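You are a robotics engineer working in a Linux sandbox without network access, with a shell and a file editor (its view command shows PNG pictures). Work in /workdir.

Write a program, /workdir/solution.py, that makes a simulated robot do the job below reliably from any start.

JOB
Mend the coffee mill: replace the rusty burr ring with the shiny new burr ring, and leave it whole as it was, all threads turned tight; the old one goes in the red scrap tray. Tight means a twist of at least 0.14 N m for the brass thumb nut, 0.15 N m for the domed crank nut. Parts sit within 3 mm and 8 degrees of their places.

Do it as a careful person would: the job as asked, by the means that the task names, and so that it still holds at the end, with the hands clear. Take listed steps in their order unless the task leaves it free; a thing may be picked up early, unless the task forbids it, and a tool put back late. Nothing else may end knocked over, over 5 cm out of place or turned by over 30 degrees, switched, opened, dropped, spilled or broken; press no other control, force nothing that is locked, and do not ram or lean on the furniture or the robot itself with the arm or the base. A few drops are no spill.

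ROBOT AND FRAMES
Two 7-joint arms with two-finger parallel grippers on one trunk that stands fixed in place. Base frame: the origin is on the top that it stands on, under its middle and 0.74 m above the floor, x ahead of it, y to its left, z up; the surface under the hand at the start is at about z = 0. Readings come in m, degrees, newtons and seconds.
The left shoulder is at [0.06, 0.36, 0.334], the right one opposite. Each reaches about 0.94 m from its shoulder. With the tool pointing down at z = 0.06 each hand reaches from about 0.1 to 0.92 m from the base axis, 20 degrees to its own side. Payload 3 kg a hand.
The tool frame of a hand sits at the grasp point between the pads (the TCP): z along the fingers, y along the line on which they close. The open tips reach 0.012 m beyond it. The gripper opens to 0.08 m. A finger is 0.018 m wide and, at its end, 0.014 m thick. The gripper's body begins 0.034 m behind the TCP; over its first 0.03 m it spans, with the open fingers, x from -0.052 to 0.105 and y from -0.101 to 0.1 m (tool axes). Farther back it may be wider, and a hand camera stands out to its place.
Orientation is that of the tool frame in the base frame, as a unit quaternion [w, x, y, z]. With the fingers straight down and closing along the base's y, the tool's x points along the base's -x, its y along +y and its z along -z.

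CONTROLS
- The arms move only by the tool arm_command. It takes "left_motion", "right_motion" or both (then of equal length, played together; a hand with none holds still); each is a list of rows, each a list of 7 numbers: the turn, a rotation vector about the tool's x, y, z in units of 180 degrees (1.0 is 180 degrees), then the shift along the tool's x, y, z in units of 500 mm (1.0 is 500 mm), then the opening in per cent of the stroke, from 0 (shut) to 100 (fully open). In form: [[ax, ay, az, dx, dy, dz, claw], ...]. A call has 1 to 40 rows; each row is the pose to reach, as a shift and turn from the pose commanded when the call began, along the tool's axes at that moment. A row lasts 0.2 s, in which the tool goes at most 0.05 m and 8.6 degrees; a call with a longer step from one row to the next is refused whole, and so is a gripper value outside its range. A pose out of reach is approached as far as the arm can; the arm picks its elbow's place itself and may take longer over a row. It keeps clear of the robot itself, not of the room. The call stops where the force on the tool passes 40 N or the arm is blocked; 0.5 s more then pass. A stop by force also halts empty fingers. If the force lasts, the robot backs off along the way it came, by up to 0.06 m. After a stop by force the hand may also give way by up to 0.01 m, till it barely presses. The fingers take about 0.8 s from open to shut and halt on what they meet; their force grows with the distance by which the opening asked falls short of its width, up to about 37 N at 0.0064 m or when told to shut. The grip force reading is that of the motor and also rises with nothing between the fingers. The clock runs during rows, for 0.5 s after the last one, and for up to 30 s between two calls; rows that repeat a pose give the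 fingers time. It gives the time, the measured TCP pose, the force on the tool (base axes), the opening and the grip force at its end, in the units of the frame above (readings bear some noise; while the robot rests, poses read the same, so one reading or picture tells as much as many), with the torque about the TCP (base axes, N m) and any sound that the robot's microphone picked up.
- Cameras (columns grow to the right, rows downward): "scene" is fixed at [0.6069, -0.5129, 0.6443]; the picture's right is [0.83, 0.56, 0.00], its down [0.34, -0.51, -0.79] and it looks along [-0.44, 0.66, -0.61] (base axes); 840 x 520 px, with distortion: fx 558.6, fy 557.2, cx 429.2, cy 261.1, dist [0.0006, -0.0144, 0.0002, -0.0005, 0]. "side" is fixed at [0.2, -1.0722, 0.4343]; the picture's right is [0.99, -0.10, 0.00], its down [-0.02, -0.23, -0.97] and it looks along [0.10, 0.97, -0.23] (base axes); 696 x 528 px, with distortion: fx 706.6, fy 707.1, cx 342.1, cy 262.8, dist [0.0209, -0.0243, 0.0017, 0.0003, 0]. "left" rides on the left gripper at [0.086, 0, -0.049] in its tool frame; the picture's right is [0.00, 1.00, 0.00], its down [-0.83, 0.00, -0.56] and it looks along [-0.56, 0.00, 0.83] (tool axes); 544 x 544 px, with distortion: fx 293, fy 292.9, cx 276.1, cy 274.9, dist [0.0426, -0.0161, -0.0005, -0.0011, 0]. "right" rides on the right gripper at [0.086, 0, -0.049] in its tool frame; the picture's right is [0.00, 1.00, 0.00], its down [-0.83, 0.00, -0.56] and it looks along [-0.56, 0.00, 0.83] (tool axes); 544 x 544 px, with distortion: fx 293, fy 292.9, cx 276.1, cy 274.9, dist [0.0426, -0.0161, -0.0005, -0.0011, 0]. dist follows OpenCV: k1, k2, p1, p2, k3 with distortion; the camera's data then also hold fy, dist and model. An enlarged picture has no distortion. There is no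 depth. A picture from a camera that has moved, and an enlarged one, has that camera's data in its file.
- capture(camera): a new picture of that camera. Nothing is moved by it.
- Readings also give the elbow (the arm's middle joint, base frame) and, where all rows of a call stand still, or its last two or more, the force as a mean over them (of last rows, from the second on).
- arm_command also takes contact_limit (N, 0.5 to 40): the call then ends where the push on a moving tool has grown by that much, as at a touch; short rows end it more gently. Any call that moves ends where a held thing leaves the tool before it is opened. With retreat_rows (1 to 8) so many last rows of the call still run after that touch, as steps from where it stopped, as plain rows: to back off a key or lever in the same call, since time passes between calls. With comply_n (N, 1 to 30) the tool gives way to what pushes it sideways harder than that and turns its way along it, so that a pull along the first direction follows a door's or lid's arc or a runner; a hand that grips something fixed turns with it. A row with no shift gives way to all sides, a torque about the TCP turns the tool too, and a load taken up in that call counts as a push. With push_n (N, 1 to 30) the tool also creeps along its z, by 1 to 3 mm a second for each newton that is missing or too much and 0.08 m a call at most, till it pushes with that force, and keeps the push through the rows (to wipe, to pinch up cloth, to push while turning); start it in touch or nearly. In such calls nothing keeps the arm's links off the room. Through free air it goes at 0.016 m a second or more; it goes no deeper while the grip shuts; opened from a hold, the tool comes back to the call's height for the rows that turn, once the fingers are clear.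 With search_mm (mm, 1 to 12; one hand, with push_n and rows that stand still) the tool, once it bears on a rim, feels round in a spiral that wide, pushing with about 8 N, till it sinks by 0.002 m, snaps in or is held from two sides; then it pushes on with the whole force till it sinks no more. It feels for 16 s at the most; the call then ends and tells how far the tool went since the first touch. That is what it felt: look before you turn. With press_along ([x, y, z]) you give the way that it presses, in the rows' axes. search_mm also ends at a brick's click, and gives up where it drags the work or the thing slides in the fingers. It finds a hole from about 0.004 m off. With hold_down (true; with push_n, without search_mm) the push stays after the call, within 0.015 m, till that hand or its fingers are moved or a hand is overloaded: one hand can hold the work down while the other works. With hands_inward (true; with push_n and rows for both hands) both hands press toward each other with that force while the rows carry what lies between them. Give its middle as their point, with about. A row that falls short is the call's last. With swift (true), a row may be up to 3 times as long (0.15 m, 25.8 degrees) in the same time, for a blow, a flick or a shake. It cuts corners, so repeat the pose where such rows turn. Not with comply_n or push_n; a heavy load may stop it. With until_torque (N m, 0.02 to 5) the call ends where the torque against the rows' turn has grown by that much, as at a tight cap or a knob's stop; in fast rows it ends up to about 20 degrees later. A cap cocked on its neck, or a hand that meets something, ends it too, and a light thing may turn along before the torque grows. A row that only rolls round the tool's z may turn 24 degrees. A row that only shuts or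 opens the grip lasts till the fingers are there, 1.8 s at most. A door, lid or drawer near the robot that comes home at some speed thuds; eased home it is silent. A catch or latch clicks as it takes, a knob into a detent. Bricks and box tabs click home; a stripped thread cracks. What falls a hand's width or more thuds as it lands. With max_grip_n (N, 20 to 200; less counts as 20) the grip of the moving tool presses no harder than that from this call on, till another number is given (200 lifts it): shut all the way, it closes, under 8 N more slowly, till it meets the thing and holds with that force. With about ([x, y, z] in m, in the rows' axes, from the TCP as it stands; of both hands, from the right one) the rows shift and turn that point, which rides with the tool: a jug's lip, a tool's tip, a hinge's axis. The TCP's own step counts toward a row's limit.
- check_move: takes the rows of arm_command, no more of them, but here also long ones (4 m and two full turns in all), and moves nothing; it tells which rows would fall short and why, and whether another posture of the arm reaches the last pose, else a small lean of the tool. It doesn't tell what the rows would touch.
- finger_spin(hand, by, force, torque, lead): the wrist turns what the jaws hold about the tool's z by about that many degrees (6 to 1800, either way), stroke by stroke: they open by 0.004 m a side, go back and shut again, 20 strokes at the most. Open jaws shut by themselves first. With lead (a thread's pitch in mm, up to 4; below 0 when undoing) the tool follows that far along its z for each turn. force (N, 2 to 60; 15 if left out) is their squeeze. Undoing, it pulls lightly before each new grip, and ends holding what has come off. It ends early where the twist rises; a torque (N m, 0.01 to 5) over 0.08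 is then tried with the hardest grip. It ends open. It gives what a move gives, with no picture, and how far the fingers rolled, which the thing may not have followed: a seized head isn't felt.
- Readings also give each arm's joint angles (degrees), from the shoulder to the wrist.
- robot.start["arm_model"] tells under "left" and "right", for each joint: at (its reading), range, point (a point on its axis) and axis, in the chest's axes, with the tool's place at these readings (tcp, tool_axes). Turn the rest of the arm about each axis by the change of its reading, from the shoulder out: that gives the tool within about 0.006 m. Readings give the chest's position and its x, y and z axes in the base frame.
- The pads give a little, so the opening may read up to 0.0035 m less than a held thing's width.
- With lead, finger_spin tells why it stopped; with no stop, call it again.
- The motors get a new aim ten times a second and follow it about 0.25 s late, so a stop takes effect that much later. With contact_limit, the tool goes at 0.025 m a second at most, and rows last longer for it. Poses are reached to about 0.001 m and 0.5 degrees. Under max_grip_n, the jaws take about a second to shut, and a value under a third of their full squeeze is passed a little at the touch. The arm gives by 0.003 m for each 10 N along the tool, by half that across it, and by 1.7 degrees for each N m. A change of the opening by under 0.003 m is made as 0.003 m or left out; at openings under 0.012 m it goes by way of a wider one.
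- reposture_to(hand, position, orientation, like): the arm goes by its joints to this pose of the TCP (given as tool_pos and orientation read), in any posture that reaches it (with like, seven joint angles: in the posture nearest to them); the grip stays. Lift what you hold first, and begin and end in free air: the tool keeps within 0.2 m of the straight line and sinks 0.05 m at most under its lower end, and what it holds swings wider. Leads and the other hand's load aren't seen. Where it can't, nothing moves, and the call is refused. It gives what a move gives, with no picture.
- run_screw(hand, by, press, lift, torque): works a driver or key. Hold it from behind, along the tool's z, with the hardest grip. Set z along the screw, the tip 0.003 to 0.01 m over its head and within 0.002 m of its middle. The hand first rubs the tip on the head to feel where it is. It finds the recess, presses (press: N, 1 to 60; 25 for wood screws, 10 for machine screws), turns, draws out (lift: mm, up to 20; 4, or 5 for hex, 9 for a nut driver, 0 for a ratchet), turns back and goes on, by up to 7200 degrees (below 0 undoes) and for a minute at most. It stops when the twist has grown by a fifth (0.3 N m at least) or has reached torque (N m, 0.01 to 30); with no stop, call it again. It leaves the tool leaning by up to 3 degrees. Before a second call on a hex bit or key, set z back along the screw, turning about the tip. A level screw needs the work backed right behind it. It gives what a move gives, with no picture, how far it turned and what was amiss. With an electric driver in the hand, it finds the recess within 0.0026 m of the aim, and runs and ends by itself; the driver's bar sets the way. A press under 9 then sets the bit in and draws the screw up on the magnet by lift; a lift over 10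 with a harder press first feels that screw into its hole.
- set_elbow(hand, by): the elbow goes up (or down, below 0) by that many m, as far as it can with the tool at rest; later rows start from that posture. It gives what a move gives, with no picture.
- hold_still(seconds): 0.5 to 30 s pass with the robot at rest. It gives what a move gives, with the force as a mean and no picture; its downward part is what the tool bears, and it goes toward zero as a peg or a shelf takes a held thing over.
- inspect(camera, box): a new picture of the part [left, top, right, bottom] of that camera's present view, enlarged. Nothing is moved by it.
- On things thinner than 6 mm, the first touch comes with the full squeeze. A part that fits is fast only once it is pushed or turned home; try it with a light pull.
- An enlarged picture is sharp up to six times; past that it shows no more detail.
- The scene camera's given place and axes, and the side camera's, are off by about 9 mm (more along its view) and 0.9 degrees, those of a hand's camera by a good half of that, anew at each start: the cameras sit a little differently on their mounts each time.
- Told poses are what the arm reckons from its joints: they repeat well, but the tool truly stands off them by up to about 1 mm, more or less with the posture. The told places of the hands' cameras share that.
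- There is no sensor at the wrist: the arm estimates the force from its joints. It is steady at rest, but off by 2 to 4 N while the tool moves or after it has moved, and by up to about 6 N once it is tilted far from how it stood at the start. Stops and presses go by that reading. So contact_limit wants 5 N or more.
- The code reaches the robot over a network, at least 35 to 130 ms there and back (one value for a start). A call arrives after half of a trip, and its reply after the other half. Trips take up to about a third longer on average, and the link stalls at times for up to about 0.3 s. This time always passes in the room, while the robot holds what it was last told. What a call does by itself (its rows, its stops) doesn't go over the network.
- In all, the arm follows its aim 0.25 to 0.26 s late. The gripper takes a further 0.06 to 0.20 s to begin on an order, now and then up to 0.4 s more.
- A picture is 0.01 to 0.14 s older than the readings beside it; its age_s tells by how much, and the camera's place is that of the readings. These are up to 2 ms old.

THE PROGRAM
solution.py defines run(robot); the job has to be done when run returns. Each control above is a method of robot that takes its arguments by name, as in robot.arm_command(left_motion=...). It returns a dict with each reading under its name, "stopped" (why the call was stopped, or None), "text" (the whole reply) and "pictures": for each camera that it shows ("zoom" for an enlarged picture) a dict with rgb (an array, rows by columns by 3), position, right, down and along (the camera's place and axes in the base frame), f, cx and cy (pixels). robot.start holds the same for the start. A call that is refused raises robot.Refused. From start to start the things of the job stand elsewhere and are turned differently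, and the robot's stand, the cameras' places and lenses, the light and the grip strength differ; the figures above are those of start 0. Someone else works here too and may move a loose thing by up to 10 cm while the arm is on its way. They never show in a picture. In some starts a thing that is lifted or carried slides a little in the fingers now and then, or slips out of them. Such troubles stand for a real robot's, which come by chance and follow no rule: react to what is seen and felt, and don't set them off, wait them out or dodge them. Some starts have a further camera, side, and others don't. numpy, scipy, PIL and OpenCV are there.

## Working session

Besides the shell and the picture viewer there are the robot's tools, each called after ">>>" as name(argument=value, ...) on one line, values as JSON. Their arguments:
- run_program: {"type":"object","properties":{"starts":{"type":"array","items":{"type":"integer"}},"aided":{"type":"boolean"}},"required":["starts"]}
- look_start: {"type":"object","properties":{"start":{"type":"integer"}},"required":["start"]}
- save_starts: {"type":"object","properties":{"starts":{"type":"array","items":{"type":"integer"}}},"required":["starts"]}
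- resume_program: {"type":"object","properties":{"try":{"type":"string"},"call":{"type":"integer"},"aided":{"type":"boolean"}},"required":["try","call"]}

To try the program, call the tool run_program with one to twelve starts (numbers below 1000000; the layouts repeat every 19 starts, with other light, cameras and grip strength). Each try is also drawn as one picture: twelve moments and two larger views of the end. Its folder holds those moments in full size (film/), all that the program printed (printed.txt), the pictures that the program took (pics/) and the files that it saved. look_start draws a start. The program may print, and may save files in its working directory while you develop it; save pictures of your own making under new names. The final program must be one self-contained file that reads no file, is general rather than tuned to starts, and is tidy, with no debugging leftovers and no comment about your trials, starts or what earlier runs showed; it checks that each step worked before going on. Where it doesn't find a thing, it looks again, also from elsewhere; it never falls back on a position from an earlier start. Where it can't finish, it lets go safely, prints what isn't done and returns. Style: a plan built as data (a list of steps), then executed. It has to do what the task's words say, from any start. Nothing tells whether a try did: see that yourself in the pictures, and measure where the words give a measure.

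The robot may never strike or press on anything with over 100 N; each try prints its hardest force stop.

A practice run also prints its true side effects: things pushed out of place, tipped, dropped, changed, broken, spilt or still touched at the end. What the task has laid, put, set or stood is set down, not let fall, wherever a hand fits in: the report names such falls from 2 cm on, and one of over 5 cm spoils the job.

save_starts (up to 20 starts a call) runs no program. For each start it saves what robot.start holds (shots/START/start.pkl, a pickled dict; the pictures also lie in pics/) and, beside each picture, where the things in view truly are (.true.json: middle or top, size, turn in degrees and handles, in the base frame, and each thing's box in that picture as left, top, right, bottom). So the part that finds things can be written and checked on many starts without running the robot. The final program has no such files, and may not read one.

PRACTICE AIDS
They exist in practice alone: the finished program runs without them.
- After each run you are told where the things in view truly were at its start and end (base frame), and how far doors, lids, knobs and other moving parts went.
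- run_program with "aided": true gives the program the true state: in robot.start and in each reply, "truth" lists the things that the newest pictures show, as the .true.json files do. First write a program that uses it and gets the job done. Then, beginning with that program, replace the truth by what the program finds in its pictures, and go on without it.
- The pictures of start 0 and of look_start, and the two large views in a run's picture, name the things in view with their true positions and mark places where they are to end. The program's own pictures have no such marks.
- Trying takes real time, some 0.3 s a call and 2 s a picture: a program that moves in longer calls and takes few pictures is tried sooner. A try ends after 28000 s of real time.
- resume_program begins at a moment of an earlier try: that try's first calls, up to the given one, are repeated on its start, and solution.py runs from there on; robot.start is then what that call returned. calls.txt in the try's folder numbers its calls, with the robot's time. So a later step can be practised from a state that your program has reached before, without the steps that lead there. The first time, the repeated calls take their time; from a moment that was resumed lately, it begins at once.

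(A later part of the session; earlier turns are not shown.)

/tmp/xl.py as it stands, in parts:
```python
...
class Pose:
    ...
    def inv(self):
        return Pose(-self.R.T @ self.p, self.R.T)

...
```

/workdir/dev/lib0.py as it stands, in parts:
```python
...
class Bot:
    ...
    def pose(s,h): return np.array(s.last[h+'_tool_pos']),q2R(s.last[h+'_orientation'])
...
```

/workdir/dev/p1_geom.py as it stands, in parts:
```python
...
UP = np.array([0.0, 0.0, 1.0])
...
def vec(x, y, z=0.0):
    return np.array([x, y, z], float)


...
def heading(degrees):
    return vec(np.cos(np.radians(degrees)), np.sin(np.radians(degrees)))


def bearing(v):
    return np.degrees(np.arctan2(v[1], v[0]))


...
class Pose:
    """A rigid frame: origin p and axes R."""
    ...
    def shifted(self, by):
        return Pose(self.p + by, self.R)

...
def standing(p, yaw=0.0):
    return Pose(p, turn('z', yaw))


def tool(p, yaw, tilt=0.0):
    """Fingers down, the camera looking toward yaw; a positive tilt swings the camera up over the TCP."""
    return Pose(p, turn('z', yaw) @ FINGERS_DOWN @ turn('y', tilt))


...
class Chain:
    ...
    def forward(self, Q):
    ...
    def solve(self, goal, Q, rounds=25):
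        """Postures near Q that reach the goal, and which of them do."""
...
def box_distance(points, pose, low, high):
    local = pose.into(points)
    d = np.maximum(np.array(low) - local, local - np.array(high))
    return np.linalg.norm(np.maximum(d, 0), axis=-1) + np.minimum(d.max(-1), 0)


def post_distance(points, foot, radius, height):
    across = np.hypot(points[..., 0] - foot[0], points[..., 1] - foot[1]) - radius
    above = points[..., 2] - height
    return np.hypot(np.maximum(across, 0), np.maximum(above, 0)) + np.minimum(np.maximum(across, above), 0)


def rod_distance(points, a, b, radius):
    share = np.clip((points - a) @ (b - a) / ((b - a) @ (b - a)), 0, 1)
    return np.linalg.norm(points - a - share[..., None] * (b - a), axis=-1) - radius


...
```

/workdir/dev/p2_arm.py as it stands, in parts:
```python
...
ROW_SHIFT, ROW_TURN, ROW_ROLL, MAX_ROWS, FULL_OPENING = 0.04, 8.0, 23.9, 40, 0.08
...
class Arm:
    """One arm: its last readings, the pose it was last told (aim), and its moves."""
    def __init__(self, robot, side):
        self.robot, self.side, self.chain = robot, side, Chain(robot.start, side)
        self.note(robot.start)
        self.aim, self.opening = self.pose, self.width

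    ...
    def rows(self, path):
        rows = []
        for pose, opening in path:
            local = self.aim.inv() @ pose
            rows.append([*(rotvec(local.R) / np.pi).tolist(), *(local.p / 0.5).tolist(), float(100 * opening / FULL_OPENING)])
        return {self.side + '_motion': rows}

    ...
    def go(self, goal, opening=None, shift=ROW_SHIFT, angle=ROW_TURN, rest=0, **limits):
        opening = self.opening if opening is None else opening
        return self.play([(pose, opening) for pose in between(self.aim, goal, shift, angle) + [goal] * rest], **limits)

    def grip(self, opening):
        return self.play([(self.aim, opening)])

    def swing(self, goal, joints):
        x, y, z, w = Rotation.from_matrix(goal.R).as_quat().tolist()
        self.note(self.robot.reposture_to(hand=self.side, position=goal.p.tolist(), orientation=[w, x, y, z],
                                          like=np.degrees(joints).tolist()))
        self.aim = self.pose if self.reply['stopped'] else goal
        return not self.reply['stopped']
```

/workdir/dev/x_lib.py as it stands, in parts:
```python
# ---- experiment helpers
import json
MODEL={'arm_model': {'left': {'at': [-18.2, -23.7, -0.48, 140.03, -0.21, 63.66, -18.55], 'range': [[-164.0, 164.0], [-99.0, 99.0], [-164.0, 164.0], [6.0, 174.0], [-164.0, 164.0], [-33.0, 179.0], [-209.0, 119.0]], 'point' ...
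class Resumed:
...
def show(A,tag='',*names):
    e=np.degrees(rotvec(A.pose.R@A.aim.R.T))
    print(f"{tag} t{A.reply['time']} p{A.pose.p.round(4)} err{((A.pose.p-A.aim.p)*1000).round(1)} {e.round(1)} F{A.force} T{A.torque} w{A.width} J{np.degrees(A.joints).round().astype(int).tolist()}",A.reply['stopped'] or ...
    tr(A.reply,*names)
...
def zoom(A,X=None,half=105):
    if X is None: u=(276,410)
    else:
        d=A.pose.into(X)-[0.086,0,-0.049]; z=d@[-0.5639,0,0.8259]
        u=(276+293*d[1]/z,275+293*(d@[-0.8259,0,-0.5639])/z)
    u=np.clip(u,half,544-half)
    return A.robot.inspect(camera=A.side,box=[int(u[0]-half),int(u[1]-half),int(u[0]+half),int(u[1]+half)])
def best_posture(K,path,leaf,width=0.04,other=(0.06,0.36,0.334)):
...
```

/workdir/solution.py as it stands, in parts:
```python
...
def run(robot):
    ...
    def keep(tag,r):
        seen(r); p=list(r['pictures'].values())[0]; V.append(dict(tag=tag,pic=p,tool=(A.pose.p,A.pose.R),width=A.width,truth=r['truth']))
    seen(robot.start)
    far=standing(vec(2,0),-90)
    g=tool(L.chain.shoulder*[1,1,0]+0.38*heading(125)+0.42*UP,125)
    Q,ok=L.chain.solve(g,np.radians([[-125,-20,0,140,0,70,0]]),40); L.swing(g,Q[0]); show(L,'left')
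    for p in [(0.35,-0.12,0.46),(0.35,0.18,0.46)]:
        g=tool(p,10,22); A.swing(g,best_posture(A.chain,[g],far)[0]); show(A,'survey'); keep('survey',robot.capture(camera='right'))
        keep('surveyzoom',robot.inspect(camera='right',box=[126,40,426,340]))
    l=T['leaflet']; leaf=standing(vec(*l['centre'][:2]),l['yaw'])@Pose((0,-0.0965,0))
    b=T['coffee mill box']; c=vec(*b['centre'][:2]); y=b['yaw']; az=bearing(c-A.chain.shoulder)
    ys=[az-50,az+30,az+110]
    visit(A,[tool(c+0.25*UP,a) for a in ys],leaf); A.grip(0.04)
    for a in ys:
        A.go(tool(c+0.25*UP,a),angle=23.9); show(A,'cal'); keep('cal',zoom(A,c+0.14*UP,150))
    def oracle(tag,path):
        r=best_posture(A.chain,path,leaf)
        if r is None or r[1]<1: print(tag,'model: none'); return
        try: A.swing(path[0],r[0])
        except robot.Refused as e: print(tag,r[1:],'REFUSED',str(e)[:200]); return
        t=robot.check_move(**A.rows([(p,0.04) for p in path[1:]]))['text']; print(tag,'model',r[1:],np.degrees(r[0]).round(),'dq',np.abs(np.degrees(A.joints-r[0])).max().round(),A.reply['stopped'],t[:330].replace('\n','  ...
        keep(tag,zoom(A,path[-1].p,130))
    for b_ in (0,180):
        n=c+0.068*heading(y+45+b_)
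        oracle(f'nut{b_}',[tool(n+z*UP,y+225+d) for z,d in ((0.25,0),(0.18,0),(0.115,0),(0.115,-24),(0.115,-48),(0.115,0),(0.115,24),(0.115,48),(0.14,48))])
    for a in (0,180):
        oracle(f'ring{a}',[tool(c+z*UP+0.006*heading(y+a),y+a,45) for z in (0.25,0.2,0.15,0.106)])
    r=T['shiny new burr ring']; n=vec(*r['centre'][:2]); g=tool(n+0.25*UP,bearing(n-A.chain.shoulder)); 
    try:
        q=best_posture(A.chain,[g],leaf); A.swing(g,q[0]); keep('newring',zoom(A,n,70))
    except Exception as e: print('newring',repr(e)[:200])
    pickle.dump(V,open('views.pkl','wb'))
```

```bash
cd /workdir; for d in $(ls -d runs/* | tail -4); do echo == $d; cut -c1-420 $d/printed.txt | grep -v "^cal\|^survey"; ls $d; done
```

```text
== runs/016_start10
left t3.5 p[-0.1589  0.6713  0.4196] err[-0.8 -0.  -0.4] [ 0.2 -0.2  0.2] F[-0.4 -0.5 -0.2] T[0.1  0.04 0.01] w0.0801 J[-121, -32, -3, 137, -2, 75, 2]  
visit slack43 clear54 q[ 80.   0.   1. 131.  -0.  49.  50.] t10.6 p[0.1357 0.1488 0.2504] err[-0.3 -0.2  0.4] [-0.1  0.2 -0.2] F[ 0.6 -1.5  0.2] T[ 0.23  0.07 -0.14] w0.0801 J[73, 0, 8, 131, 0, 49, 50]  
Traceback (most recent call last):
  File "solution.py", line 350, in run
    visit(A,[tool(c+0.25*UP,a) for a in ys],leaf); A.grip(0.04)
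    ~~~~~^^^^^^^^^^^^^^^^^^^^^^^^^^^^^^^^^^^^^^^^
  File "solution.py", line 326, in visit
    print('   reaches',A.reaches(path[1:]))
                       ~~~~~~~~~^^^^^^^^^^
  File "solution.py", line 257, in reaches
    return 'fall short' not in self.robot.check_move(**self.rows([(pose, self.opening) for pose in poses]))['text']
                               ~~~~~~~~~~~~~~~~~~~~~^^^^^^^^^^^^^^^^^^^^^^^^^^^^^^^^^^^^^^^^^^^^^^^^^^^^^^^
Refused: 100.125 is not a number from 0 to 100
calls.txt
film
film.png
pics
printed.txt
solution.py
== runs/016_start11
left t3.7 p[-0.1583  0.6705  0.4198] err[-0.4 -0.6 -0.2] [ 0.3 -0.   0.1] F[ 3.8 -0.9  1. ] T[ 0.11  0.58 -0.06] w0.08 J[-121, -33, -3, 138, -2, 75, 2]  
Traceback (most recent call last):
  File "solution.py", line 350, in run
    visit(A,[tool(c+0.25*UP,a) for a in ys],leaf); A.grip(0.04)
    ~~~~~^^^^^^^^^^^^^^^^^^^^^^^^^^^^^^^^^^^^^^^^
  File "solution.py", line 325, in visit
    q,s,c=best_posture(A.chain,path,leaf); A.swing(path[0],q); show(A,f'{tag} slack{s} clear{c} q{np.degrees(q).round()}')
                                           ~~~~~~~^^^^^^^^^^^
  File "solution.py", line 279, in swing
    self.note(self.robot.reposture_to(hand=self.side, position=goal.p.tolist(), orientation=[w, x, y, z],
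              ~~~~~~~~~~~~~~~~~~~~~~~^^^^^^^^^^^^^^^^^^^^^^^^^^^^^^^^^^^^^^^^^^^^^^^^^^^^^^^^^^^^^^^^^^^^
Refused: it found no way there; nothing moved
calls.txt
film
film.png
pics
printed.txt
solution.py
== runs/016_start12
left t3.6 p[-0.1586  0.6714  0.4199] err[-0.5  0.2 -0.1] [-0.1  0.1 -0. ] F[ 0.2 -1.4  0.1] T[ 0.33 -0.01 -0.06] w0.0799 J[-121, -32, -3, 137, -2, 75, 2]  
Traceback (most recent call last):
  File "solution.py", line 350, in run
    visit(A,[tool(c+0.25*UP,a) for a in ys],leaf); A.grip(0.04)
    ~~~~~^^^^^^^^^^^^^^^^^^^^^^^^^^^^^^^^^^^^^^^^
  File "solution.py", line 325, in visit
    q,s,c=best_posture(A.chain,path,leaf); A.swing(path[0],q); show(A,f'{tag} slack{s} clear{c} q{np.degrees(q).round()}')
                                           ~~~~~~~^^^^^^^^^^^
  File "solution.py", line 279, in swing
    self.note(self.robot.reposture_to(hand=self.side, position=goal.p.tolist(), orientation=[w, x, y, z],
              ~~~~~~~~~~~~~~~~~~~~~~~^^^^^^^^^^^^^^^^^^^^^^^^^^^^^^^^^^^^^^^^^^^^^^^^^^^^^^^^^^^^^^^^^^^^
Refused: it found no way there; nothing moved
calls.txt
film
film.png
pics
printed.txt
solution.py
== runs/016_start15
left t3.5 p[-0.1585  0.6712  0.4203] err[-0.3 -0.1  0.3] [ 0.1 -0.1  0.2] F[-0.3  1.7 -1.1] T[-0.1   0.04 -0.13] w0.08 J[-122, -32, -3, 137, -2, 75, 2]  
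Traceback (most recent call last):
  File "solution.py", line 350, in run
    visit(A,[tool(c+0.25*UP,a) for a in ys],leaf); A.grip(0.04)
    ~~~~~^^^^^^^^^^^^^^^^^^^^^^^^^^^^^^^^^^^^^^^^
  File "solution.py", line 325, in visit
    q,s,c=best_posture(A.chain,path,leaf); A.swing(path[0],q); show(A,f'{tag} slack{s} clear{c} q{np.degrees(q).round()}')
                                           ~~~~~~~^^^^^^^^^^^
  File "solution.py", line 279, in swing
    self.note(self.robot.reposture_to(hand=self.side, position=goal.p.tolist(), orientation=[w, x, y, z],
              ~~~~~~~~~~~~~~~~~~~~~~~^^^^^^^^^^^^^^^^^^^^^^^^^^^^^^^^^^^^^^^^^^^^^^^^^^^^^^^^^^^^^^^^^^^^
Refused: it found no way there; nothing moved
calls.txt
film
film.png
pics
printed.txt
solution.py
```

```bash
cd /workdir; python3 - <<'EOF'
import re
s=open('dev/p2_arm.py').read()
s=s.replace("self.aim, self.opening = self.pose, self.width","self.aim, self.opening = self.pose, min(self.width, FULL_OPENING)")
open('dev/p2_arm.py','w').write(s)
x=open('dev/x_lib.py').read()
x=x.replace("import json\n","import json,builtins,traceback,time,pickle\ndef print(*a):\n    with open('log.txt','a') as f: builtins.print(*a,file=f)\ndef run(robot):\n    try: main(robot)\n    except Exception: print(traceback.format_exc()[-900:]); builtins.print('EXC')\n")
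open('dev/x_lib.py','w').write(x)
EOF
cat dev/p1_geom.py dev/p2_arm.py dev/x_lib.py > solution.py; cat >> solution.py <<'EOF'
def pedestal_distance(points, shoulder):
    foot = Pose(shoulder * [1, 1, 0])
    ax=heading(35)*0.075
    top=rod_distance(points,shoulder-ax,shoulder+ax,0.06) if shoulder[1]>0 else np.linalg.norm(points - shoulder, axis=-1) - 0.105
    return np.minimum.reduce([post_distance(points, shoulder, 0.062, 0.4), post_distance(points, shoulder, 0.08, 0.1),
                              box_distance(points, foot, (-0.16, -0.095, 0), (0.0, 0.095, 0.08)),top])
def main(robot):
    print('wall',time.time())
    A=Arm(robot,'right'); L=Arm(robot,'left'); T={}; V=[]
    def seen(r):
        for x in r['truth']: T[x['name']]=x
    def keep(tag,r):
        seen(r); p=list(r['pictures'].values())[0]; V.append(dict(tag=tag,pic=p,tool=(A.pose.p,A.pose.R),width=A.width,truth=r['truth'])); pickle.dump(V,open('views.pkl','wb'))
    seen(robot.start)
    far=standing(vec(2,0),-90)
    g=tool(L.chain.shoulder*[1,1,0]+0.38*heading(125)+0.42*UP,125)
    Q,ok=L.chain.solve(g,np.radians([[-125,-20,0,140,0,70,0]]),40); L.swing(g,Q[0])
    for p in [(0.35,-0.12,0.46),(0.35,0.18,0.46)]:
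        g=tool(p,10,22); A.swing(g,best_posture(A.chain,[g],far)[0]); keep('survey',robot.capture(camera='right'))
        keep('surveyzoom',robot.inspect(camera='right',box=[126,40,426,340]))
    A.grip(0.04)
    l=T['leaflet']; leaf=standing(vec(*l['centre'][:2]),l['yaw'])@Pose((0,-0.0965,0))
    b=T['coffee mill box']; c=vec(*b['centre'][:2]); y=b['yaw']; az=bearing(c-A.chain.shoulder)
    def oracle(tag,path):
        r=best_posture(A.chain,path,leaf)
        if r is None or r[1]<1: print(tag,'model: none'); return
        for back in (0,0.04,0.08,0.12,0.16):
            g=path[0].shifted(back*heading(-50)); Q,ok=A.chain.solve(g,r[0][None])
            try: A.swing(g,Q[0]); break
            except robot.Refused as e: pass
        else: print(tag,r[1:],'REFUSED'); return
        t=robot.check_move(**A.rows([(p,0.03) for p in path]))['text']; print(tag,'back',back,'model',r[1:],np.degrees(r[0]).round(),A.reply['stopped'],t[:430].replace('\n',' '))
        ok=A.go(path[0]); 
        if not ok: show(A,'short')
        return ok
    ys=[az-30,az+40,az+110]
    if oracle('cal',[tool(c+0.23*UP,a) for a in ys]):
        for a in ys:
            ok=A.go(tool(c+0.23*UP,a),angle=23.9)
            if not ok: show(A,'cal short')
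            keep('cal',zoom(A,c+0.14*UP,170))
    for b_ in (0,180):
        n=c+0.068*heading(y+45+b_)
        oracle(f'nut{b_}',[tool(n+z*UP,y+225+d) for z,d in ((0.23,0),(0.18,0),(0.115,0),(0.115,-24),(0.115,-48),(0.115,0),(0.115,24),(0.115,48),(0.14,48))]); keep('nut',zoom(A,n+0.11*UP,100))
    for a in (0,180):
        oracle(f'ring{a}',[tool(c+z*UP+0.006*heading(y+a),y+a,45) for z in (0.23,0.2,0.15,0.106)])
    r=T['shiny new burr ring']; n=vec(*r['centre'][:2]); g=tool(n+0.25*UP,bearing(n-A.chain.shoulder)); 
    if oracle('new',[g]): keep('newring',zoom(A,n,70))
    print('wall',time.time(),A.reply['time'])
EOF
```

```text
(no output)
```

>>> run_program(starts=[10,11,12,15], aided=true)

```text
start 10: the program ran to its end; ended at 40 s after 40 calls; force stops 0; side effects: none; picture: runs/017_start10/film.png
truly, at the start (base frame, m): coffee mill box middle [0.136, 0.149, 0.087], turned -107.0 degrees; grounds drawer middle [0.121, 0.154, 0.031], turned -107.0 degrees; shiny new burr ring middle [0.194, -0.026, 0.011], turned 159.0 degrees; copper hopper middle [0.136, 0.149, 0.118], turned -62.0 degrees; mill crank middle [0.125, 0.11, 0.166], turned -107.0 degrees; brass thumb nut middle [0.169, 0.09, 0.103], turned -107.0 degrees; brass thumb nut middle [0.104, 0.209, 0.103], turned -107.0 degrees; domed crank nut middle [0.136, 0.149, 0.171], turned -107.0 degrees; rusty burr ring middle [0.136, 0.149, 0.093], turned -107.0 degrees; scrap top [0.382, 0.053, 0.004], turned -77.0 degrees; leaflet middle [0.598, 0.022, 0.133], turned -83.0 degrees; red scrap tray middle [0.382, 0.053, 0.011], turned -77.0 degrees
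truly, at the end (base frame, m): coffee mill box middle [0.136, 0.149, 0.087], turned -107.0 degrees; grounds drawer middle [0.121, 0.154, 0.031], turned -107.0 degrees; shiny new burr ring middle [0.194, -0.026, 0.011], turned 159.0 degrees; copper hopper middle [0.136, 0.149, 0.118], turned -62.0 degrees; mill crank middle [0.125, 0.11, 0.166], turned -107.0 degrees; brass thumb nut middle [0.169, 0.09, 0.103], turned -107.0 degrees; brass thumb nut middle [0.104, 0.209, 0.103], turned -107.0 degrees; domed crank nut middle [0.136, 0.149, 0.171], turned -107.0 degrees; rusty burr ring middle [0.136, 0.149, 0.093], turned -107.0 degrees; scrap top [0.382, 0.053, 0.004], turned -77.0 degrees; red scrap tray middle [0.382, 0.053, 0.011], turned -77.0 degrees; leaflet middle [0.598, 0.022, 0.133], turned -83.0 degrees

start 11: the program ran to its end; ended at 27 s after 27 calls; force stops 0; side effects: none; picture: runs/017_start11/film.png
truly, at the start (base frame, m): coffee mill box middle [0.272, 0.345, 0.087], turned -133.0 degrees; grounds drawer middle [0.26, 0.356, 0.031], turned -133.0 degrees; shiny new burr ring middle [0.381, 0.139, 0.011], turned 0.0 degrees; copper hopper middle [0.272, 0.345, 0.118], turned -88.0 degrees; mill crank middle [0.244, 0.315, 0.166], turned -133.0 degrees; brass thumb nut middle [0.274, 0.277, 0.103], turned -133.0 degrees; brass thumb nut middle [0.269, 0.413, 0.103], turned -133.0 degrees; domed crank nut middle [0.272, 0.345, 0.171], turned -133.0 degrees; rusty burr ring middle [0.272, 0.345, 0.093], turned -133.0 degrees; scrap top [0.168, 0.023, 0.004], turned -121.0 degrees; leaflet middle [0.562, 0.236, 0.133], turned -94.0 degrees
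truly, at the end (base frame, m): coffee mill box middle [0.272, 0.345, 0.087], turned -133.0 degrees; grounds drawer middle [0.26, 0.356, 0.031], turned -133.0 degrees; shiny new burr ring middle [0.381, 0.139, 0.011], turned 0.0 degrees; copper hopper middle [0.272, 0.345, 0.118], turned -88.0 degrees; mill crank middle [0.244, 0.315, 0.166], turned -133.0 degrees; brass thumb nut middle [0.274, 0.277, 0.103], turned -133.0 degrees; brass thumb nut middle [0.269, 0.413, 0.103], turned -133.0 degrees; domed crank nut middle [0.272, 0.345, 0.171], turned -133.0 degrees; scrap top [0.168, 0.023, 0.004], turned -121.0 degrees; leaflet middle [0.562, 0.236, 0.133], turned -94.0 degrees; red scrap tray middle [0.168, 0.023, 0.011], turned -121.0 degrees

start 12: the program ran to its end; ended at 38 s after 41 calls; force stops 0; side effects: none; picture: runs/017_start12/film.png
truly, at the start (base frame, m): coffee mill box middle [0.178, 0.181, 0.087], turned -112.0 degrees; grounds drawer middle [0.163, 0.187, 0.031], turned -112.0 degrees; shiny new burr ring middle [0.316, -0.047, 0.011], turned -126.0 degrees; copper hopper middle [0.178, 0.181, 0.118], turned -67.0 degrees; mill crank middle [0.162, 0.143, 0.166], turned -112.0 degrees; brass thumb nut middle [0.204, 0.118, 0.103], turned -112.0 degrees; brass thumb nut middle [0.151, 0.243, 0.103], turned -112.0 degrees; domed crank nut middle [0.178, 0.181, 0.171], turned -112.0 degrees; rusty burr ring middle [0.178, 0.181, 0.093], turned -112.0 degrees; scrap top [0.062, -0.169, 0.004], turned 40.0 degrees; leaflet middle [0.517, -0.033, 0.133], turned -79.0 degrees
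truly, at the end (base frame, m): coffee mill box middle [0.178, 0.181, 0.087], turned -112.0 degrees; grounds drawer middle [0.163, 0.187, 0.031], turned -112.0 degrees; shiny new burr ring middle [0.316, -0.047, 0.011], turned -126.0 degrees; copper hopper middle [0.178, 0.181, 0.118], turned -67.0 degrees; mill crank middle [0.162, 0.143, 0.166], turned -112.0 degrees; brass thumb nut middle [0.204, 0.118, 0.103], turned -112.0 degrees; brass thumb nut middle [0.151, 0.243, 0.103], turned -112.0 degrees; domed crank nut middle [0.178, 0.181, 0.171], turned -112.0 degrees; rusty burr ring middle [0.178, 0.181, 0.093], turned -112.0 degrees; scrap top [0.062, -0.169, 0.004], turned 40.0 degrees; leaflet middle [0.517, -0.033, 0.133], turned -79.0 degrees; red scrap tray middle [0.062, -0.169, 0.011], turned 40.0 degrees

start 15: the program ran to its end; ended at 33 s after 34 calls; force stops 0; side effects: none; picture: runs/017_start15/film.png
truly, at the start (base frame, m): coffee mill box middle [0.164, 0.184, 0.087], turned -132.0 degrees; grounds drawer middle [0.152, 0.194, 0.031], turned -132.0 degrees; shiny new burr ring middle [0.434, 0.063, 0.011], turned 36.0 degrees; copper hopper middle [0.164, 0.184, 0.118], turned -87.0 degrees; mill crank middle [0.137, 0.154, 0.166], turned -132.0 degrees; brass thumb nut middle [0.168, 0.116, 0.103], turned -132.0 degrees; brass thumb nut middle [0.16, 0.252, 0.103], turned -132.0 degrees; domed crank nut middle [0.164, 0.184, 0.171], turned -132.0 degrees; scrap top [0.208, -0.179, 0.004], turned 84.0 degrees; leaflet middle [0.601, -0.009, 0.133], turned -86.0 degrees
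truly, at the end (base frame, m): coffee mill box middle [0.164, 0.184, 0.087], turned -132.0 degrees; grounds drawer middle [0.152, 0.194, 0.031], turned -132.0 degrees; shiny new burr ring middle [0.434, 0.063, 0.011], turned 36.0 degrees; copper hopper middle [0.164, 0.184, 0.118], turned -87.0 degrees; mill crank middle [0.137, 0.154, 0.166], turned -132.0 degrees; brass thumb nut middle [0.168, 0.116, 0.103], turned -132.0 degrees; brass thumb nut middle [0.16, 0.252, 0.103], turned -132.0 degrees; domed crank nut middle [0.164, 0.184, 0.171], turned -132.0 degrees; scrap top [0.208, -0.179, 0.004], turned 84.0 degrees; leaflet middle [0.601, -0.009, 0.133], turned -86.0 degrees; red scrap tray middle [0.208, -0.179, 0.011], turned 84.0 degrees
```

```bash
cd /workdir; for d in $(ls -d runs/* | tail -4); do echo == $d; cut -c1-520 $d/log.txt; done
```

```text
== runs/017_start10
wall 1798362119.4651117
cal back 0 model (42, 58) [ 78.   2.   3. 132.  -0.  46.  30.] None every row is in reach
nut0 back 0 model (29, 41) [ 77.  -6.  -1. 142.  -0.  44. -41.] None every row is in reach
nut180 back 0.08 model (51, 12) [ 87.  11.  -2. 121.   0.  49. -33.] None right hand would fall short: row 1, 2, 3, 4, 5, 6, 7, 8, 9 (row 1: the arm would meet the other arm; short by 0.06 m and 0.0 degrees; another posture of the arm reaches the last pose)
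short t21.9 p[0.1418 0.1634 0.2299] err[0. 0. 0.] [0. 0. 0.] F[ 0.1 -1.8  0.4] T[ 0.28 -0.03 -0.03] w0.0399 J[72, 5, 9, 129, -1, 46, -36]  right hand out of reach, approached as far as the arm can: row 1 (row 1: the arm would meet the other arm; short by 0.02 m and 0.0 degrees) | right 
ring0 back 0 model (17, 40) [  19.    0.   56.  137. -137.    3.  -41.] None every row is in reach
ring180 back 0.12 model (58, -6) [ 79.  30.   1.  90.   4. 104.   6.] None right hand would fall short: row 1, 2, 3, 4 (row 1: the arm would meet the other arm; short by 0.039 m and 0.0 degrees; no clear posture reaches the last pose from here; it does with the tool turned by [3.0, 10.0, -11.0] degrees about the base axes)
short t34.9 p[0.1629 0.1251 0.23  ] err[0. 0. 0.] [0. 0. 0.] F[-0.6 -2.2 -0.3] T[ 0.29 -0.18  0.05] w0.0399 J[19, 75, 88, 93, -44, 122, 47]  right hand out of reach, approached as far as the arm can: row 3 (row 3: the arm would meet the other arm; short by 0.039 m and 0.0 degrees) | right 
new back 0 model (15, 94) [ 69. -27.  -1. 159.  -0.  48.   0.] None every row is in reach
wall 1798362153.7854073 39.7
== runs/017_start11
wall 1798362120.117715
cal back 0.08 model (57, 15) [74. 40. -0. 75.  0. 65. 30.] None right hand would fall short: row 1, 2, 3 (row 1: the arm would meet the other arm; short by 0.01 m and 0.0 degrees; no clear posture reaches the last pose from here; it does with the tool turned by [15.0, 1.0, 0.0] degrees about the base axes)
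short t14.7 p[0.2823 0.333  0.2303] err[0. 0. 0.] [0. 0. 0.] F[-1.6 -0.1  0. ] T[ 0.02 -0.18  0.08] w0.04 J[34, 56, 61, 76, -48, 76, 51]  right hand out of reach, approached as far as the arm can: row 3 (row 3: the arm would meet the other arm; short by 0.016 m and 0.0 degrees) | right 
nut0 back 0.04 model (62, 65) [ 73.  27.  -2.  96.   1.  57. -21.] None every row is in reach
nut180 model: none
ring0 back 0.04 model (47, 0) [ 73.  28.  -1. 104. -73.  18. -90.] None right hand would fall short: row 1, 2, 4 (row 1: the arm would meet the other arm; short by 0.025 m and 0.0 degrees; no clear posture reaches the last pose from here; it does with the tool turned by [7.0, 8.0, 11.0] degrees about the base axes)
short t23.5 p[0.2838 0.321  0.23  ] err[0. 0. 0.] [0. 0. 0.] F[-1.3  2.4 -0.3] T[-0.25 -0.14 -0.07] w0.04 J[70, 26, 0, 107, -76, 16, -88]  right hand out of reach, approached as far as the arm can: row 1 (row 1: the arm would meet the other arm; short by 0.025 m and 0.0 degrees) | right 
ring180 model: none
new back 0 model (59, 159) [ 60.  13.  -3. 115.   1.  53.  -1.] None every row is in reach
wall 1798362144.2771587 27.3
== runs/017_start12
wall 1798362118.8524005
cal back 0.04 model (50, 53) [ 74.   8.   3. 124.  -1.  48.  30.] None right hand would fall short: row 2, 3 (row 2: the arm would meet the other arm; short by 0.002 m and 69.0 degrees; no clear posture reaches the last pose from here; it does with the tool turned by [15.0, 2.0, 0.0] degrees about the base axes)
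nut0 back 0 model (36, 77) [ 74.  -0.  -1. 135.  -0.  45. -40.] None every row is in reach
nut180 back 0.08 model (60, 0) [ 83.  17.  -2. 112.   1.  51. -32.] None right hand would fall short: row 1, 2, 3, 4, 5, 6, 7, 8, 9 (row 1: the arm would meet the other arm; short by 0.066 m and 0.0 degrees; no clear posture reaches the last pose from here; it does with the tool turned by [14.0, -5.0, 0.0] degrees about the base axes)
short t21.0 p[0.1938 0.1926 0.23  ] err[0. 0. 0.] [0. 0. 0.] F[-2.  -0.4  0.5] T[-0.01 -0.18  0.12] w0.0401 J[77, 10, -1, 121, 0, 48, -37]  right hand out of reach, approached as far as the arm can: row 1 (row 1: the arm would meet the other arm; short by 0.026 m and 0.0 degrees) | right 
ring0 back 0 model (15, 67) [  55.    5.   16.  132. -126.    4.  -53.] None every row is in reach
ring180 back 0.12 model (51, 22) [ 75.  38.   1.  78.   5. 109.   7.] None right hand would fall short: row 1, 4 (row 1: the arm would meet the other arm; short by 0.01 m and 0.0 degrees; no clear posture reaches the last pose from here; it does with the tool turned by [4.0, 10.0, -11.0] degrees about the base axes)
short t33.4 p[0.1865 0.1786 0.2302] err[0. 0. 0.] [0. 0. 0.] F[-2.9 -1.   0.1] T[ 0.   -0.25  0.14] w0.0401 J[28, 83, 93, 75, -52, 129, 48]  right hand out of reach, approached as far as the arm can: row 3 (row 3: the arm would meet the other arm; short by 0.01 m and 0.0 degrees) | right 
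new back 0 model (23, 127) [ 51. -18.  -1. 151.  -0.  47.   0.] None every row is in reach
wall 1798362153.6690407 38.3
== runs/017_start15
wall 1798362120.3277662
cal back 0.04 model (50, 45) [ 76.   8.   3. 124.  -1.  48.  30.] None right hand would fall short: row 1, 2, 3 (row 1: the arm would meet the other arm; short by 0.012 m and 0.0 degrees; no clear posture reaches the last pose from here; it does with the tool turned by [15.0, 2.0, 0.0] degrees about the base axes)
short t13.2 p[0.1719 0.174  0.2297] err[0. 0. 0.] [0. 0. 0.] F[ 2.1 -3.9 -0.6] T[ 0.45  0.09 -0.05] w0.04 J[69, 7, 9, 126, -2, 47, 30]  right hand out of reach, approached as far as the arm can: row 2 (row 2: the arm would meet the other arm; short by 0.013 m and 0.0 degrees) | right 
nut0 back 0 model (34, 52) [ 79.  -2.  -2. 137.  -0.  45. -16.] None every row is in reach
nut180 back 0.08 model (62, -17) [ 83.  18.  -3. 109.   1.  52. -13.] None right hand would fall short: row 1, 2, 3, 4, 5, 6, 7, 8, 9 (row 1: the arm would meet the other arm; short by 0.066 m and 0.0 degrees; no clear posture reaches the last pose from here; it does with the tool turned by [12.0, -9.0, 0.0] degrees about the base axes)
short t19.0 p[0.2029 0.2009 0.2303] err[0. 0. 0.] [0. 0. 0.] F[ 2.3 -2.5  1.7] T[0.24 0.14 0.08] w0.04 J[77, 12, -1, 119, 0, 49, -18]  right hand out of reach, approached as far as the arm can: row 1 (row 1: the arm would meet the other arm; short by 0.026 m and 0.0 degrees) | right 
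ring0 back 0 model (36, 18) [ 78.   3.   1. 138. -93.  21. -64.] None every row is in reach
ring180 back 0.08 model (55, 30) [ 72.  34.   0.  85.  17. 103.  22.] None right hand would fall short: row 4 (row 4: the arm would meet the robot's body; short by 0.03 m and 0.0 degrees; no clear posture reaches the last pose from here; it does with the tool turned by [7.0, 8.0, -11.0] degrees about the base axes)
new back 0 model (53, 161) [ 52.   8.  -3. 121.   1.  51.  -0.] None every row is in reach
wall 1798362149.606214 33.3
```

```bash
cd /workdir; cat dev/p1_geom.py dev/p2_arm.py dev/x_lib.py > solution.py; cat >> solution.py <<'EOF'
import re
def main(robot):
    A=Arm(robot,'right'); L=Arm(robot,'left'); far=standing(vec(2,0),-90)
    for j1 in (-125,-160):
        q=np.radians([[j1,25,0,60,0,95,0]]); p,R,_,_=L.chain.forward(q); L.swing(Pose(p[0],R[0]),q[0]); show(L,'left')
        g=tool((0.3,0.1,0.3),100); A.swing(g,best_posture(A.chain,[g],far)[0]); A.grip(0.03)
        for name,o,bs,r0,r1 in (('left',vec(0.06,0.36),(-75,-50,-25,0),0.3,0.08),('mast',vec(0,0),(70,35,0),0.25,0.03))[:2 if j1==-125 else 1]:
          for b in bs:
            for z in (0.115,0.17,0.23):
                out=[]
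                for yaw in (40,85,130,175):
                    path=[tool(o+r0*heading(b)+z*UP,yaw)]+[tool(o+r1*heading(b)+z*UP,yaw)]
                    t=robot.check_move(**A.rows([(p,0.03) for p in path]))['text']
                    m=re.search(r'row (\d): ([^;]*); short by ([\d.]+) m',t)
                    out.append(f"{r1+float(m.group(3)):.3f}{'' if m.group(1)=='2' else '!'}{m.group(2)[-4:]}" if m else t[:30])
                print(name,b,z,out)
    robot.capture(camera='scene')
EOF
```

```text
(no output)
```

>>> run_program(starts=[1], aided=true)

```text
start 1: the program ran to its end; ended at 17 s after 139 calls; force stops 0; side effects: none; picture: runs/018_start1/film.png
truly, at the start (base frame, m): coffee mill box middle [0.21, 0.128, 0.087], turned -113.0 degrees; grounds drawer middle [0.195, 0.134, 0.031], turned -113.0 degrees; shiny new burr ring middle [0.19, -0.068, 0.011], turned -121.0 degrees; copper hopper middle [0.21, 0.128, 0.118], turned -68.0 degrees; mill crank middle [0.194, 0.091, 0.166], turned -113.0 degrees; brass thumb nut middle [0.235, 0.065, 0.103], turned -113.0 degrees; brass thumb nut middle [0.184, 0.191, 0.103], turned -113.0 degrees; domed crank nut middle [0.21, 0.128, 0.171], turned -113.0 degrees; scrap top [0.334, -0.085, 0.004], turned 10.0 degrees; leaflet middle [0.653, 0.033, 0.133], turned -90.0 degrees
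truly, at the end (base frame, m): coffee mill box middle [0.21, 0.128, 0.087], turned -113.0 degrees; grounds drawer middle [0.195, 0.134, 0.031], turned -113.0 degrees; shiny new burr ring middle [0.19, -0.068, 0.011], turned -121.0 degrees; copper hopper middle [0.21, 0.128, 0.118], turned -68.0 degrees; mill crank middle [0.194, 0.091, 0.166], turned -113.0 degrees; brass thumb nut middle [0.235, 0.065, 0.103], turned -113.0 degrees; brass thumb nut middle [0.184, 0.191, 0.103], turned -113.0 degrees; domed crank nut middle [0.21, 0.128, 0.171], turned -113.0 degrees; rusty burr ring middle [0.21, 0.128, 0.093], turned -113.0 degrees; scrap top [0.334, -0.085, 0.004], turned 10.0 degrees; red scrap tray middle [0.334, -0.085, 0.011], turned 10.0 degrees; leaflet middle [0.653, 0.033, 0.133], turned -90.0 degrees
```

```bash
cd /workdir; for d in $(ls -d runs/* | tail -1); do echo == $d; cut -c1-520 $d/log.txt; done
```

```text
== runs/018_start1
left t4.2 p[-0.3257  0.9106  0.4944] err[-0.3  0.4  0.1] [0.2 0.1 0.1] F[ 1.  -0.5 -0.7] T[-0.07  0.04  0.05] w0.08 J[-122, 25, -4, 60, 2, 95, -1]  
left -75 0.115 ['0.190body', '0.131 arm', '0.134 arm', '0.195body']
left -75 0.17 ['0.180 arm', '0.134 arm', '0.136 arm', '0.172 arm']
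left -75 0.23 ['0.189 arm', '0.147 arm', '0.135 arm', '0.168 arm']
left -50 0.115 ['0.200body', '0.164body', '0.124 arm', '0.165body']
left -50 0.17 ['0.172 arm', '0.147 arm', '0.125 arm', '0.139 arm']
left -50 0.23 ['0.172 arm', '0.149 arm', '0.121 arm', '0.157 arm']
left -25 0.115 ['0.190body', '0.197body', '0.134 arm', '0.131 arm']
left -25 0.17 ['0.157 arm', '0.162 arm', '0.132 arm', '0.145 arm']
left -25 0.23 ['0.197 arm', '0.162 arm', '0.132 arm', '0.167 arm']
left 0 0.115 ['0.168 arm', '0.197body', '0.178body', '0.168 arm']
left 0 0.17 ['0.176 arm', '0.179 arm', '0.178 arm', '0.179 arm']
left 0 0.23 ['0.202 arm', '0.227 arm', '0.169 arm', '0.171 arm']
mast 70 0.115 ['0.103! arm', '0.038! arm', '0.041! arm', '0.068! arm']
mast 70 0.17 ['0.097! arm', '0.042! arm', '0.043! arm', '0.062! arm']
mast 70 0.23 ['0.093! arm', '0.057! arm', '0.041! arm', '0.065! arm']
mast 35 0.115 ['0.118body', '0.060body', '0.118body', '0.055body']
mast 35 0.17 ['0.107body', '0.056body', '0.107body', '0.049body']
mast 35 0.23 ['0.067body', '0.055body', '0.085body', '0.038body']
mast 0 0.115 ['0.049body', '0.108body', '0.052body', '0.059body']
mast 0 0.17 ['every row is in reach', '0.096body', '0.034body', '0.046body']
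mast 0 0.23 ['every row is in reach', '0.082body', 'every row is in reach', '0.034body']
left t13.7 p[-0.5716  0.589   0.4941] err[-0.3 -0.7 -0.2] [-0.1  0.2  0.1] F[0.9 0.8 0.1] T[-0.05  0.23  0.04] w0.08 J[-157, 25, -5, 60, 2, 95, -1]  
left -75 0.115 ['0.190 arm', '0.172 arm', '0.172 arm', '0.195body']
left -75 0.17 ['0.223 arm', '0.173 arm', '0.173 arm', '0.208 arm']
left -75 0.23 ['0.233 arm', '0.179 arm', '0.182 arm', '0.208 arm']
left -50 0.115 ['0.200body', '0.164body', '0.154 arm', '0.165body']
left -50 0.17 ['0.189 arm', '0.179 arm', '0.140 arm', '0.138 arm']
left -50 0.23 ['0.191 arm', '0.191 arm', '0.146 arm', '0.147 arm']
left -25 0.115 ['0.194 arm', '0.197body', '0.135 arm', '0.135 arm']
left -25 0.17 ['0.156 arm', '0.176 arm', '0.124 arm', '0.135 arm']
left -25 0.23 ['0.164 arm', '0.176 arm', '0.135 arm', '0.124 arm']
left 0 0.115 ['0.179 arm', '0.209 arm', '0.179body', '0.168 arm']
left 0 0.17 ['0.168 arm', '0.167 arm', '0.156 arm', '0.146 arm']
left 0 0.23 ['0.165 arm', '0.184 arm', '0.143 arm', '0.127 arm']
```

```bash
cd /workdir; python3 - <<'EOF'
import sys,glob; sys.path.insert(0,'dev')
from ana import *
for f in sorted(glob.glob('runs/017*/views.pkl')):
    print(f)
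    for v in pickle.load(open(f,'rb')):
        p=v['pic']; C=Pose(*v['tool']).inv()@Pose(p['position'],np.array([p['right'],p['down'],p['along']]).T)
        print('  ',v['tag'],(C.p*1000).round(1),C.R[:,2].round(4),C.R[:,0].round(4),p['f'],p['cx'],p['cy'],p['age_s'])
EOF
python3 - <<'EOF'
import pickle,cv2,numpy as np,glob
ims=[]
for s in (10,12):
    V=pickle.load(open(f'/workdir/runs/017_start{s}/views.pkl','rb'))
    ims+=[cv2.resize(v['pic']['rgb'][...,::-1],(400,400),interpolation=cv2.INTER_AREA) for v in V[:10]]
cv2.imwrite('/tmp/m.png',np.vstack([np.hstack(ims[i:i+5]) for i in range(0,15,5)]))
EOF
```

```text
runs/017_start10/views.pkl
   survey [ 85.9   0.  -49.6] [-0.5631  0.0017  0.8264] [ 5.0e-04  1.0e+00 -1.7e-03] 293.0 276.1 274.9 0.037
   surveyzoom [ 85.9  -0.1 -49.5] [-0.5629  0.0015  0.8264] [ 7.0e-04  1.0e+00 -1.3e-03] 537.3 271.6 423.3 0.047
   survey [ 85.9   0.1 -49.7] [-0.5626  0.0012  0.8268] [ 7.e-04  1.e+00 -1.e-03] 293.0 276.1 274.9 0.039
   surveyzoom [ 85.8  -0.  -49.7] [-0.5626  0.0014  0.8268] [ 6.000e-04  9.999e-01 -1.300e-03] 537.3 271.6 423.3 0.039
   cal [ 85.8   0.3 -49.6] [-5.635e-01  5.000e-04  8.261e-01] [-0.0011  1.     -0.0014] 474.5 270.0 291.9 0.03
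   cal [ 86.    0.6 -49.8] [-0.5629 -0.0061  0.8266] [-0.0078  0.9999  0.0022] 474.5 273.1 291.9 0.042
   cal [ 86.2   0.3 -49.6] [-0.5622 -0.0043  0.827 ] [-0.0036  1.      0.0028] 474.5 273.1 291.9 0.028
   nut [ 86.   -0.3 -49.8] [-0.5623 -0.0011  0.827 ] [-3.0e-04  1.0e+00  1.2e-03] 801.1 271.9 376.8 0.027
   nut [ 86.3  -0.3 -49.8] [-0.564  -0.0014  0.8258] [-3.0e-04  1.0e+00  1.6e-03] 800.8 231.5 187.9 0.026
   newring [ 85.8  -0.3 -49.7] [-0.564   0.0012  0.8257] [ 8.e-04  1.e+00 -8.e-04] 1141.0 272.1 645.1 0.041
runs/017_start11/views.pkl
   survey [ 86.   -0.3 -49.1] [-0.5611 -0.0026  0.8278] [-7.0e-04  1.0e+00  2.7e-03] 293.0 276.1 274.9 0.04
   surveyzoom [ 85.8  -0.  -48.9] [-0.5589 -0.0043  0.8294] [-0.0013  1.      0.0042] 537.3 271.6 423.3 0.05
   survey [ 86.3  -0.4 -49.7] [-0.5621 -0.0015  0.8271] [-6.0e-04  1.0e+00  1.4e-03] 293.0 276.1 274.9 0.02
   surveyzoom [ 86.2  -0.5 -49.8] [-0.5622 -0.0011  0.8271] [-6.e-04  1.e+00  9.e-04] 537.3 271.6 423.3 0.02
   nut [ 86.4  -0.1 -49.7] [-5.633e-01  4.000e-04  8.263e-01] [1.1e-03 1.0e+00 2.0e-04] 801.1 271.9 368.6 0.02
   nut [ 86.5  -0.2 -49.7] [-0.5642  0.0012  0.8257] [ 1.6e-03  1.0e+00 -3.0e-04] 800.5 271.9 5.0 0.023
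   newring [ 86.3  -0.4 -49.8] [-0.5614 -0.0011  0.8275] [0.0021 1.     0.0027] 1141.7 275.9 649.3 0.021
runs/017_start12/views.pkl
   survey [ 85.9  -0.1 -49.9] [-5.618e-01  1.000e-04  8.272e-01] [ 2.e-04  1.e+00 -1.e-04] 293.0 276.1 274.9 0.036
   surveyzoom [ 85.8   0.  -50. ] [-5.610e-01 -4.000e-04  8.279e-01] [-1.e-04  1.e+00  4.e-04] 537.3 271.6 423.3 0.04
   survey [ 85.9  -0.1 -49.8] [-5.617e-01 -2.000e-04  8.274e-01] [2.e-04 1.e+00 3.e-04] 293.0 276.1 274.9 0.028
   surveyzoom [ 85.9  -0.1 -49.8] [-0.5615  0.      0.8275] [3.e-04 1.e+00 2.e-04] 537.3 271.6 423.3 0.032
   cal [ 86.   -0.5 -50.2] [-0.5628  0.0015  0.8266] [ 5.000e-04  9.999e-01 -1.500e-03] 474.5 265.3 291.9 0.031
   cal [ 86.5  -0.4 -50. ] [-5.630e-01 -3.000e-04  8.264e-01] [-0.0024  1.     -0.0013] 474.5 273.1 288.8 0.031
   cal [ 86.2   0.4 -49.7] [-0.5631 -0.0028  0.8265] [-0.0035  1.      0.001 ] 474.5 279.3 290.3 0.053
   nut [ 86.4  -0.5 -49.8] [-0.5625  0.0013  0.8269] [ 7.0e-04  1.0e+00 -1.1e-03] 801.1 269.1 376.8 0.031
   nut [ 86.2  -0.3 -49.5] [-5.640e-01 -1.000e-04  8.258e-01] [7.0000e-04 1.0001e+00 6.0000e-04] 801.1 207.0 174.4 0.049
   newring [ 86.   -0.4 -50. ] [-0.5632  0.0009  0.8263] [-8.0e-04  1.0e+00 -1.7e-03] 1141.0 272.1 641.2 0.042
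runs/017_start15/views.pkl
   survey [ 86.5  -0.3 -49.9] [-5.606e-01 -8.000e-04  8.281e-01] [-6.e-04  1.e+00  5.e-04] 293.0 276.1 274.9 0.039
   surveyzoom [ 86.3  -0.4 -50. ] [-0.5579 -0.0015  0.8299] [-0.0012  1.      0.0011] 537.3 271.6 423.3 0.032
   survey [ 86.2  -0.4 -49.6] [-0.5635 -0.001   0.8262] [-1.1e-03  1.0e+00  4.0e-04] 293.0 276.1 274.9 0.02
   surveyzoom [ 86.2  -0.6 -49.7] [-5.636e-01 -5.000e-04  8.262e-01] [-1.100e-03  9.999e-01 -2.000e-04] 537.3 271.6 423.3 0.046
   nut [ 86.4   0.  -49.6] [-0.5627  0.      0.8266] [2.e-04 1.e+00 1.e-04] 801.1 271.9 374.0 0.034
   nut [ 86.2  -0.1 -49.5] [-0.5621 -0.0028  0.827 ] [-4.0e-04  1.0e+00  3.1e-03] 801.4 131.5 201.3 0.04
   newring [ 86.3  -0.3 -49.7] [-0.5634 -0.0012  0.8262] [1.0e-04 1.0e+00 1.5e-03] 1141.7 275.9 645.3 0.03
```

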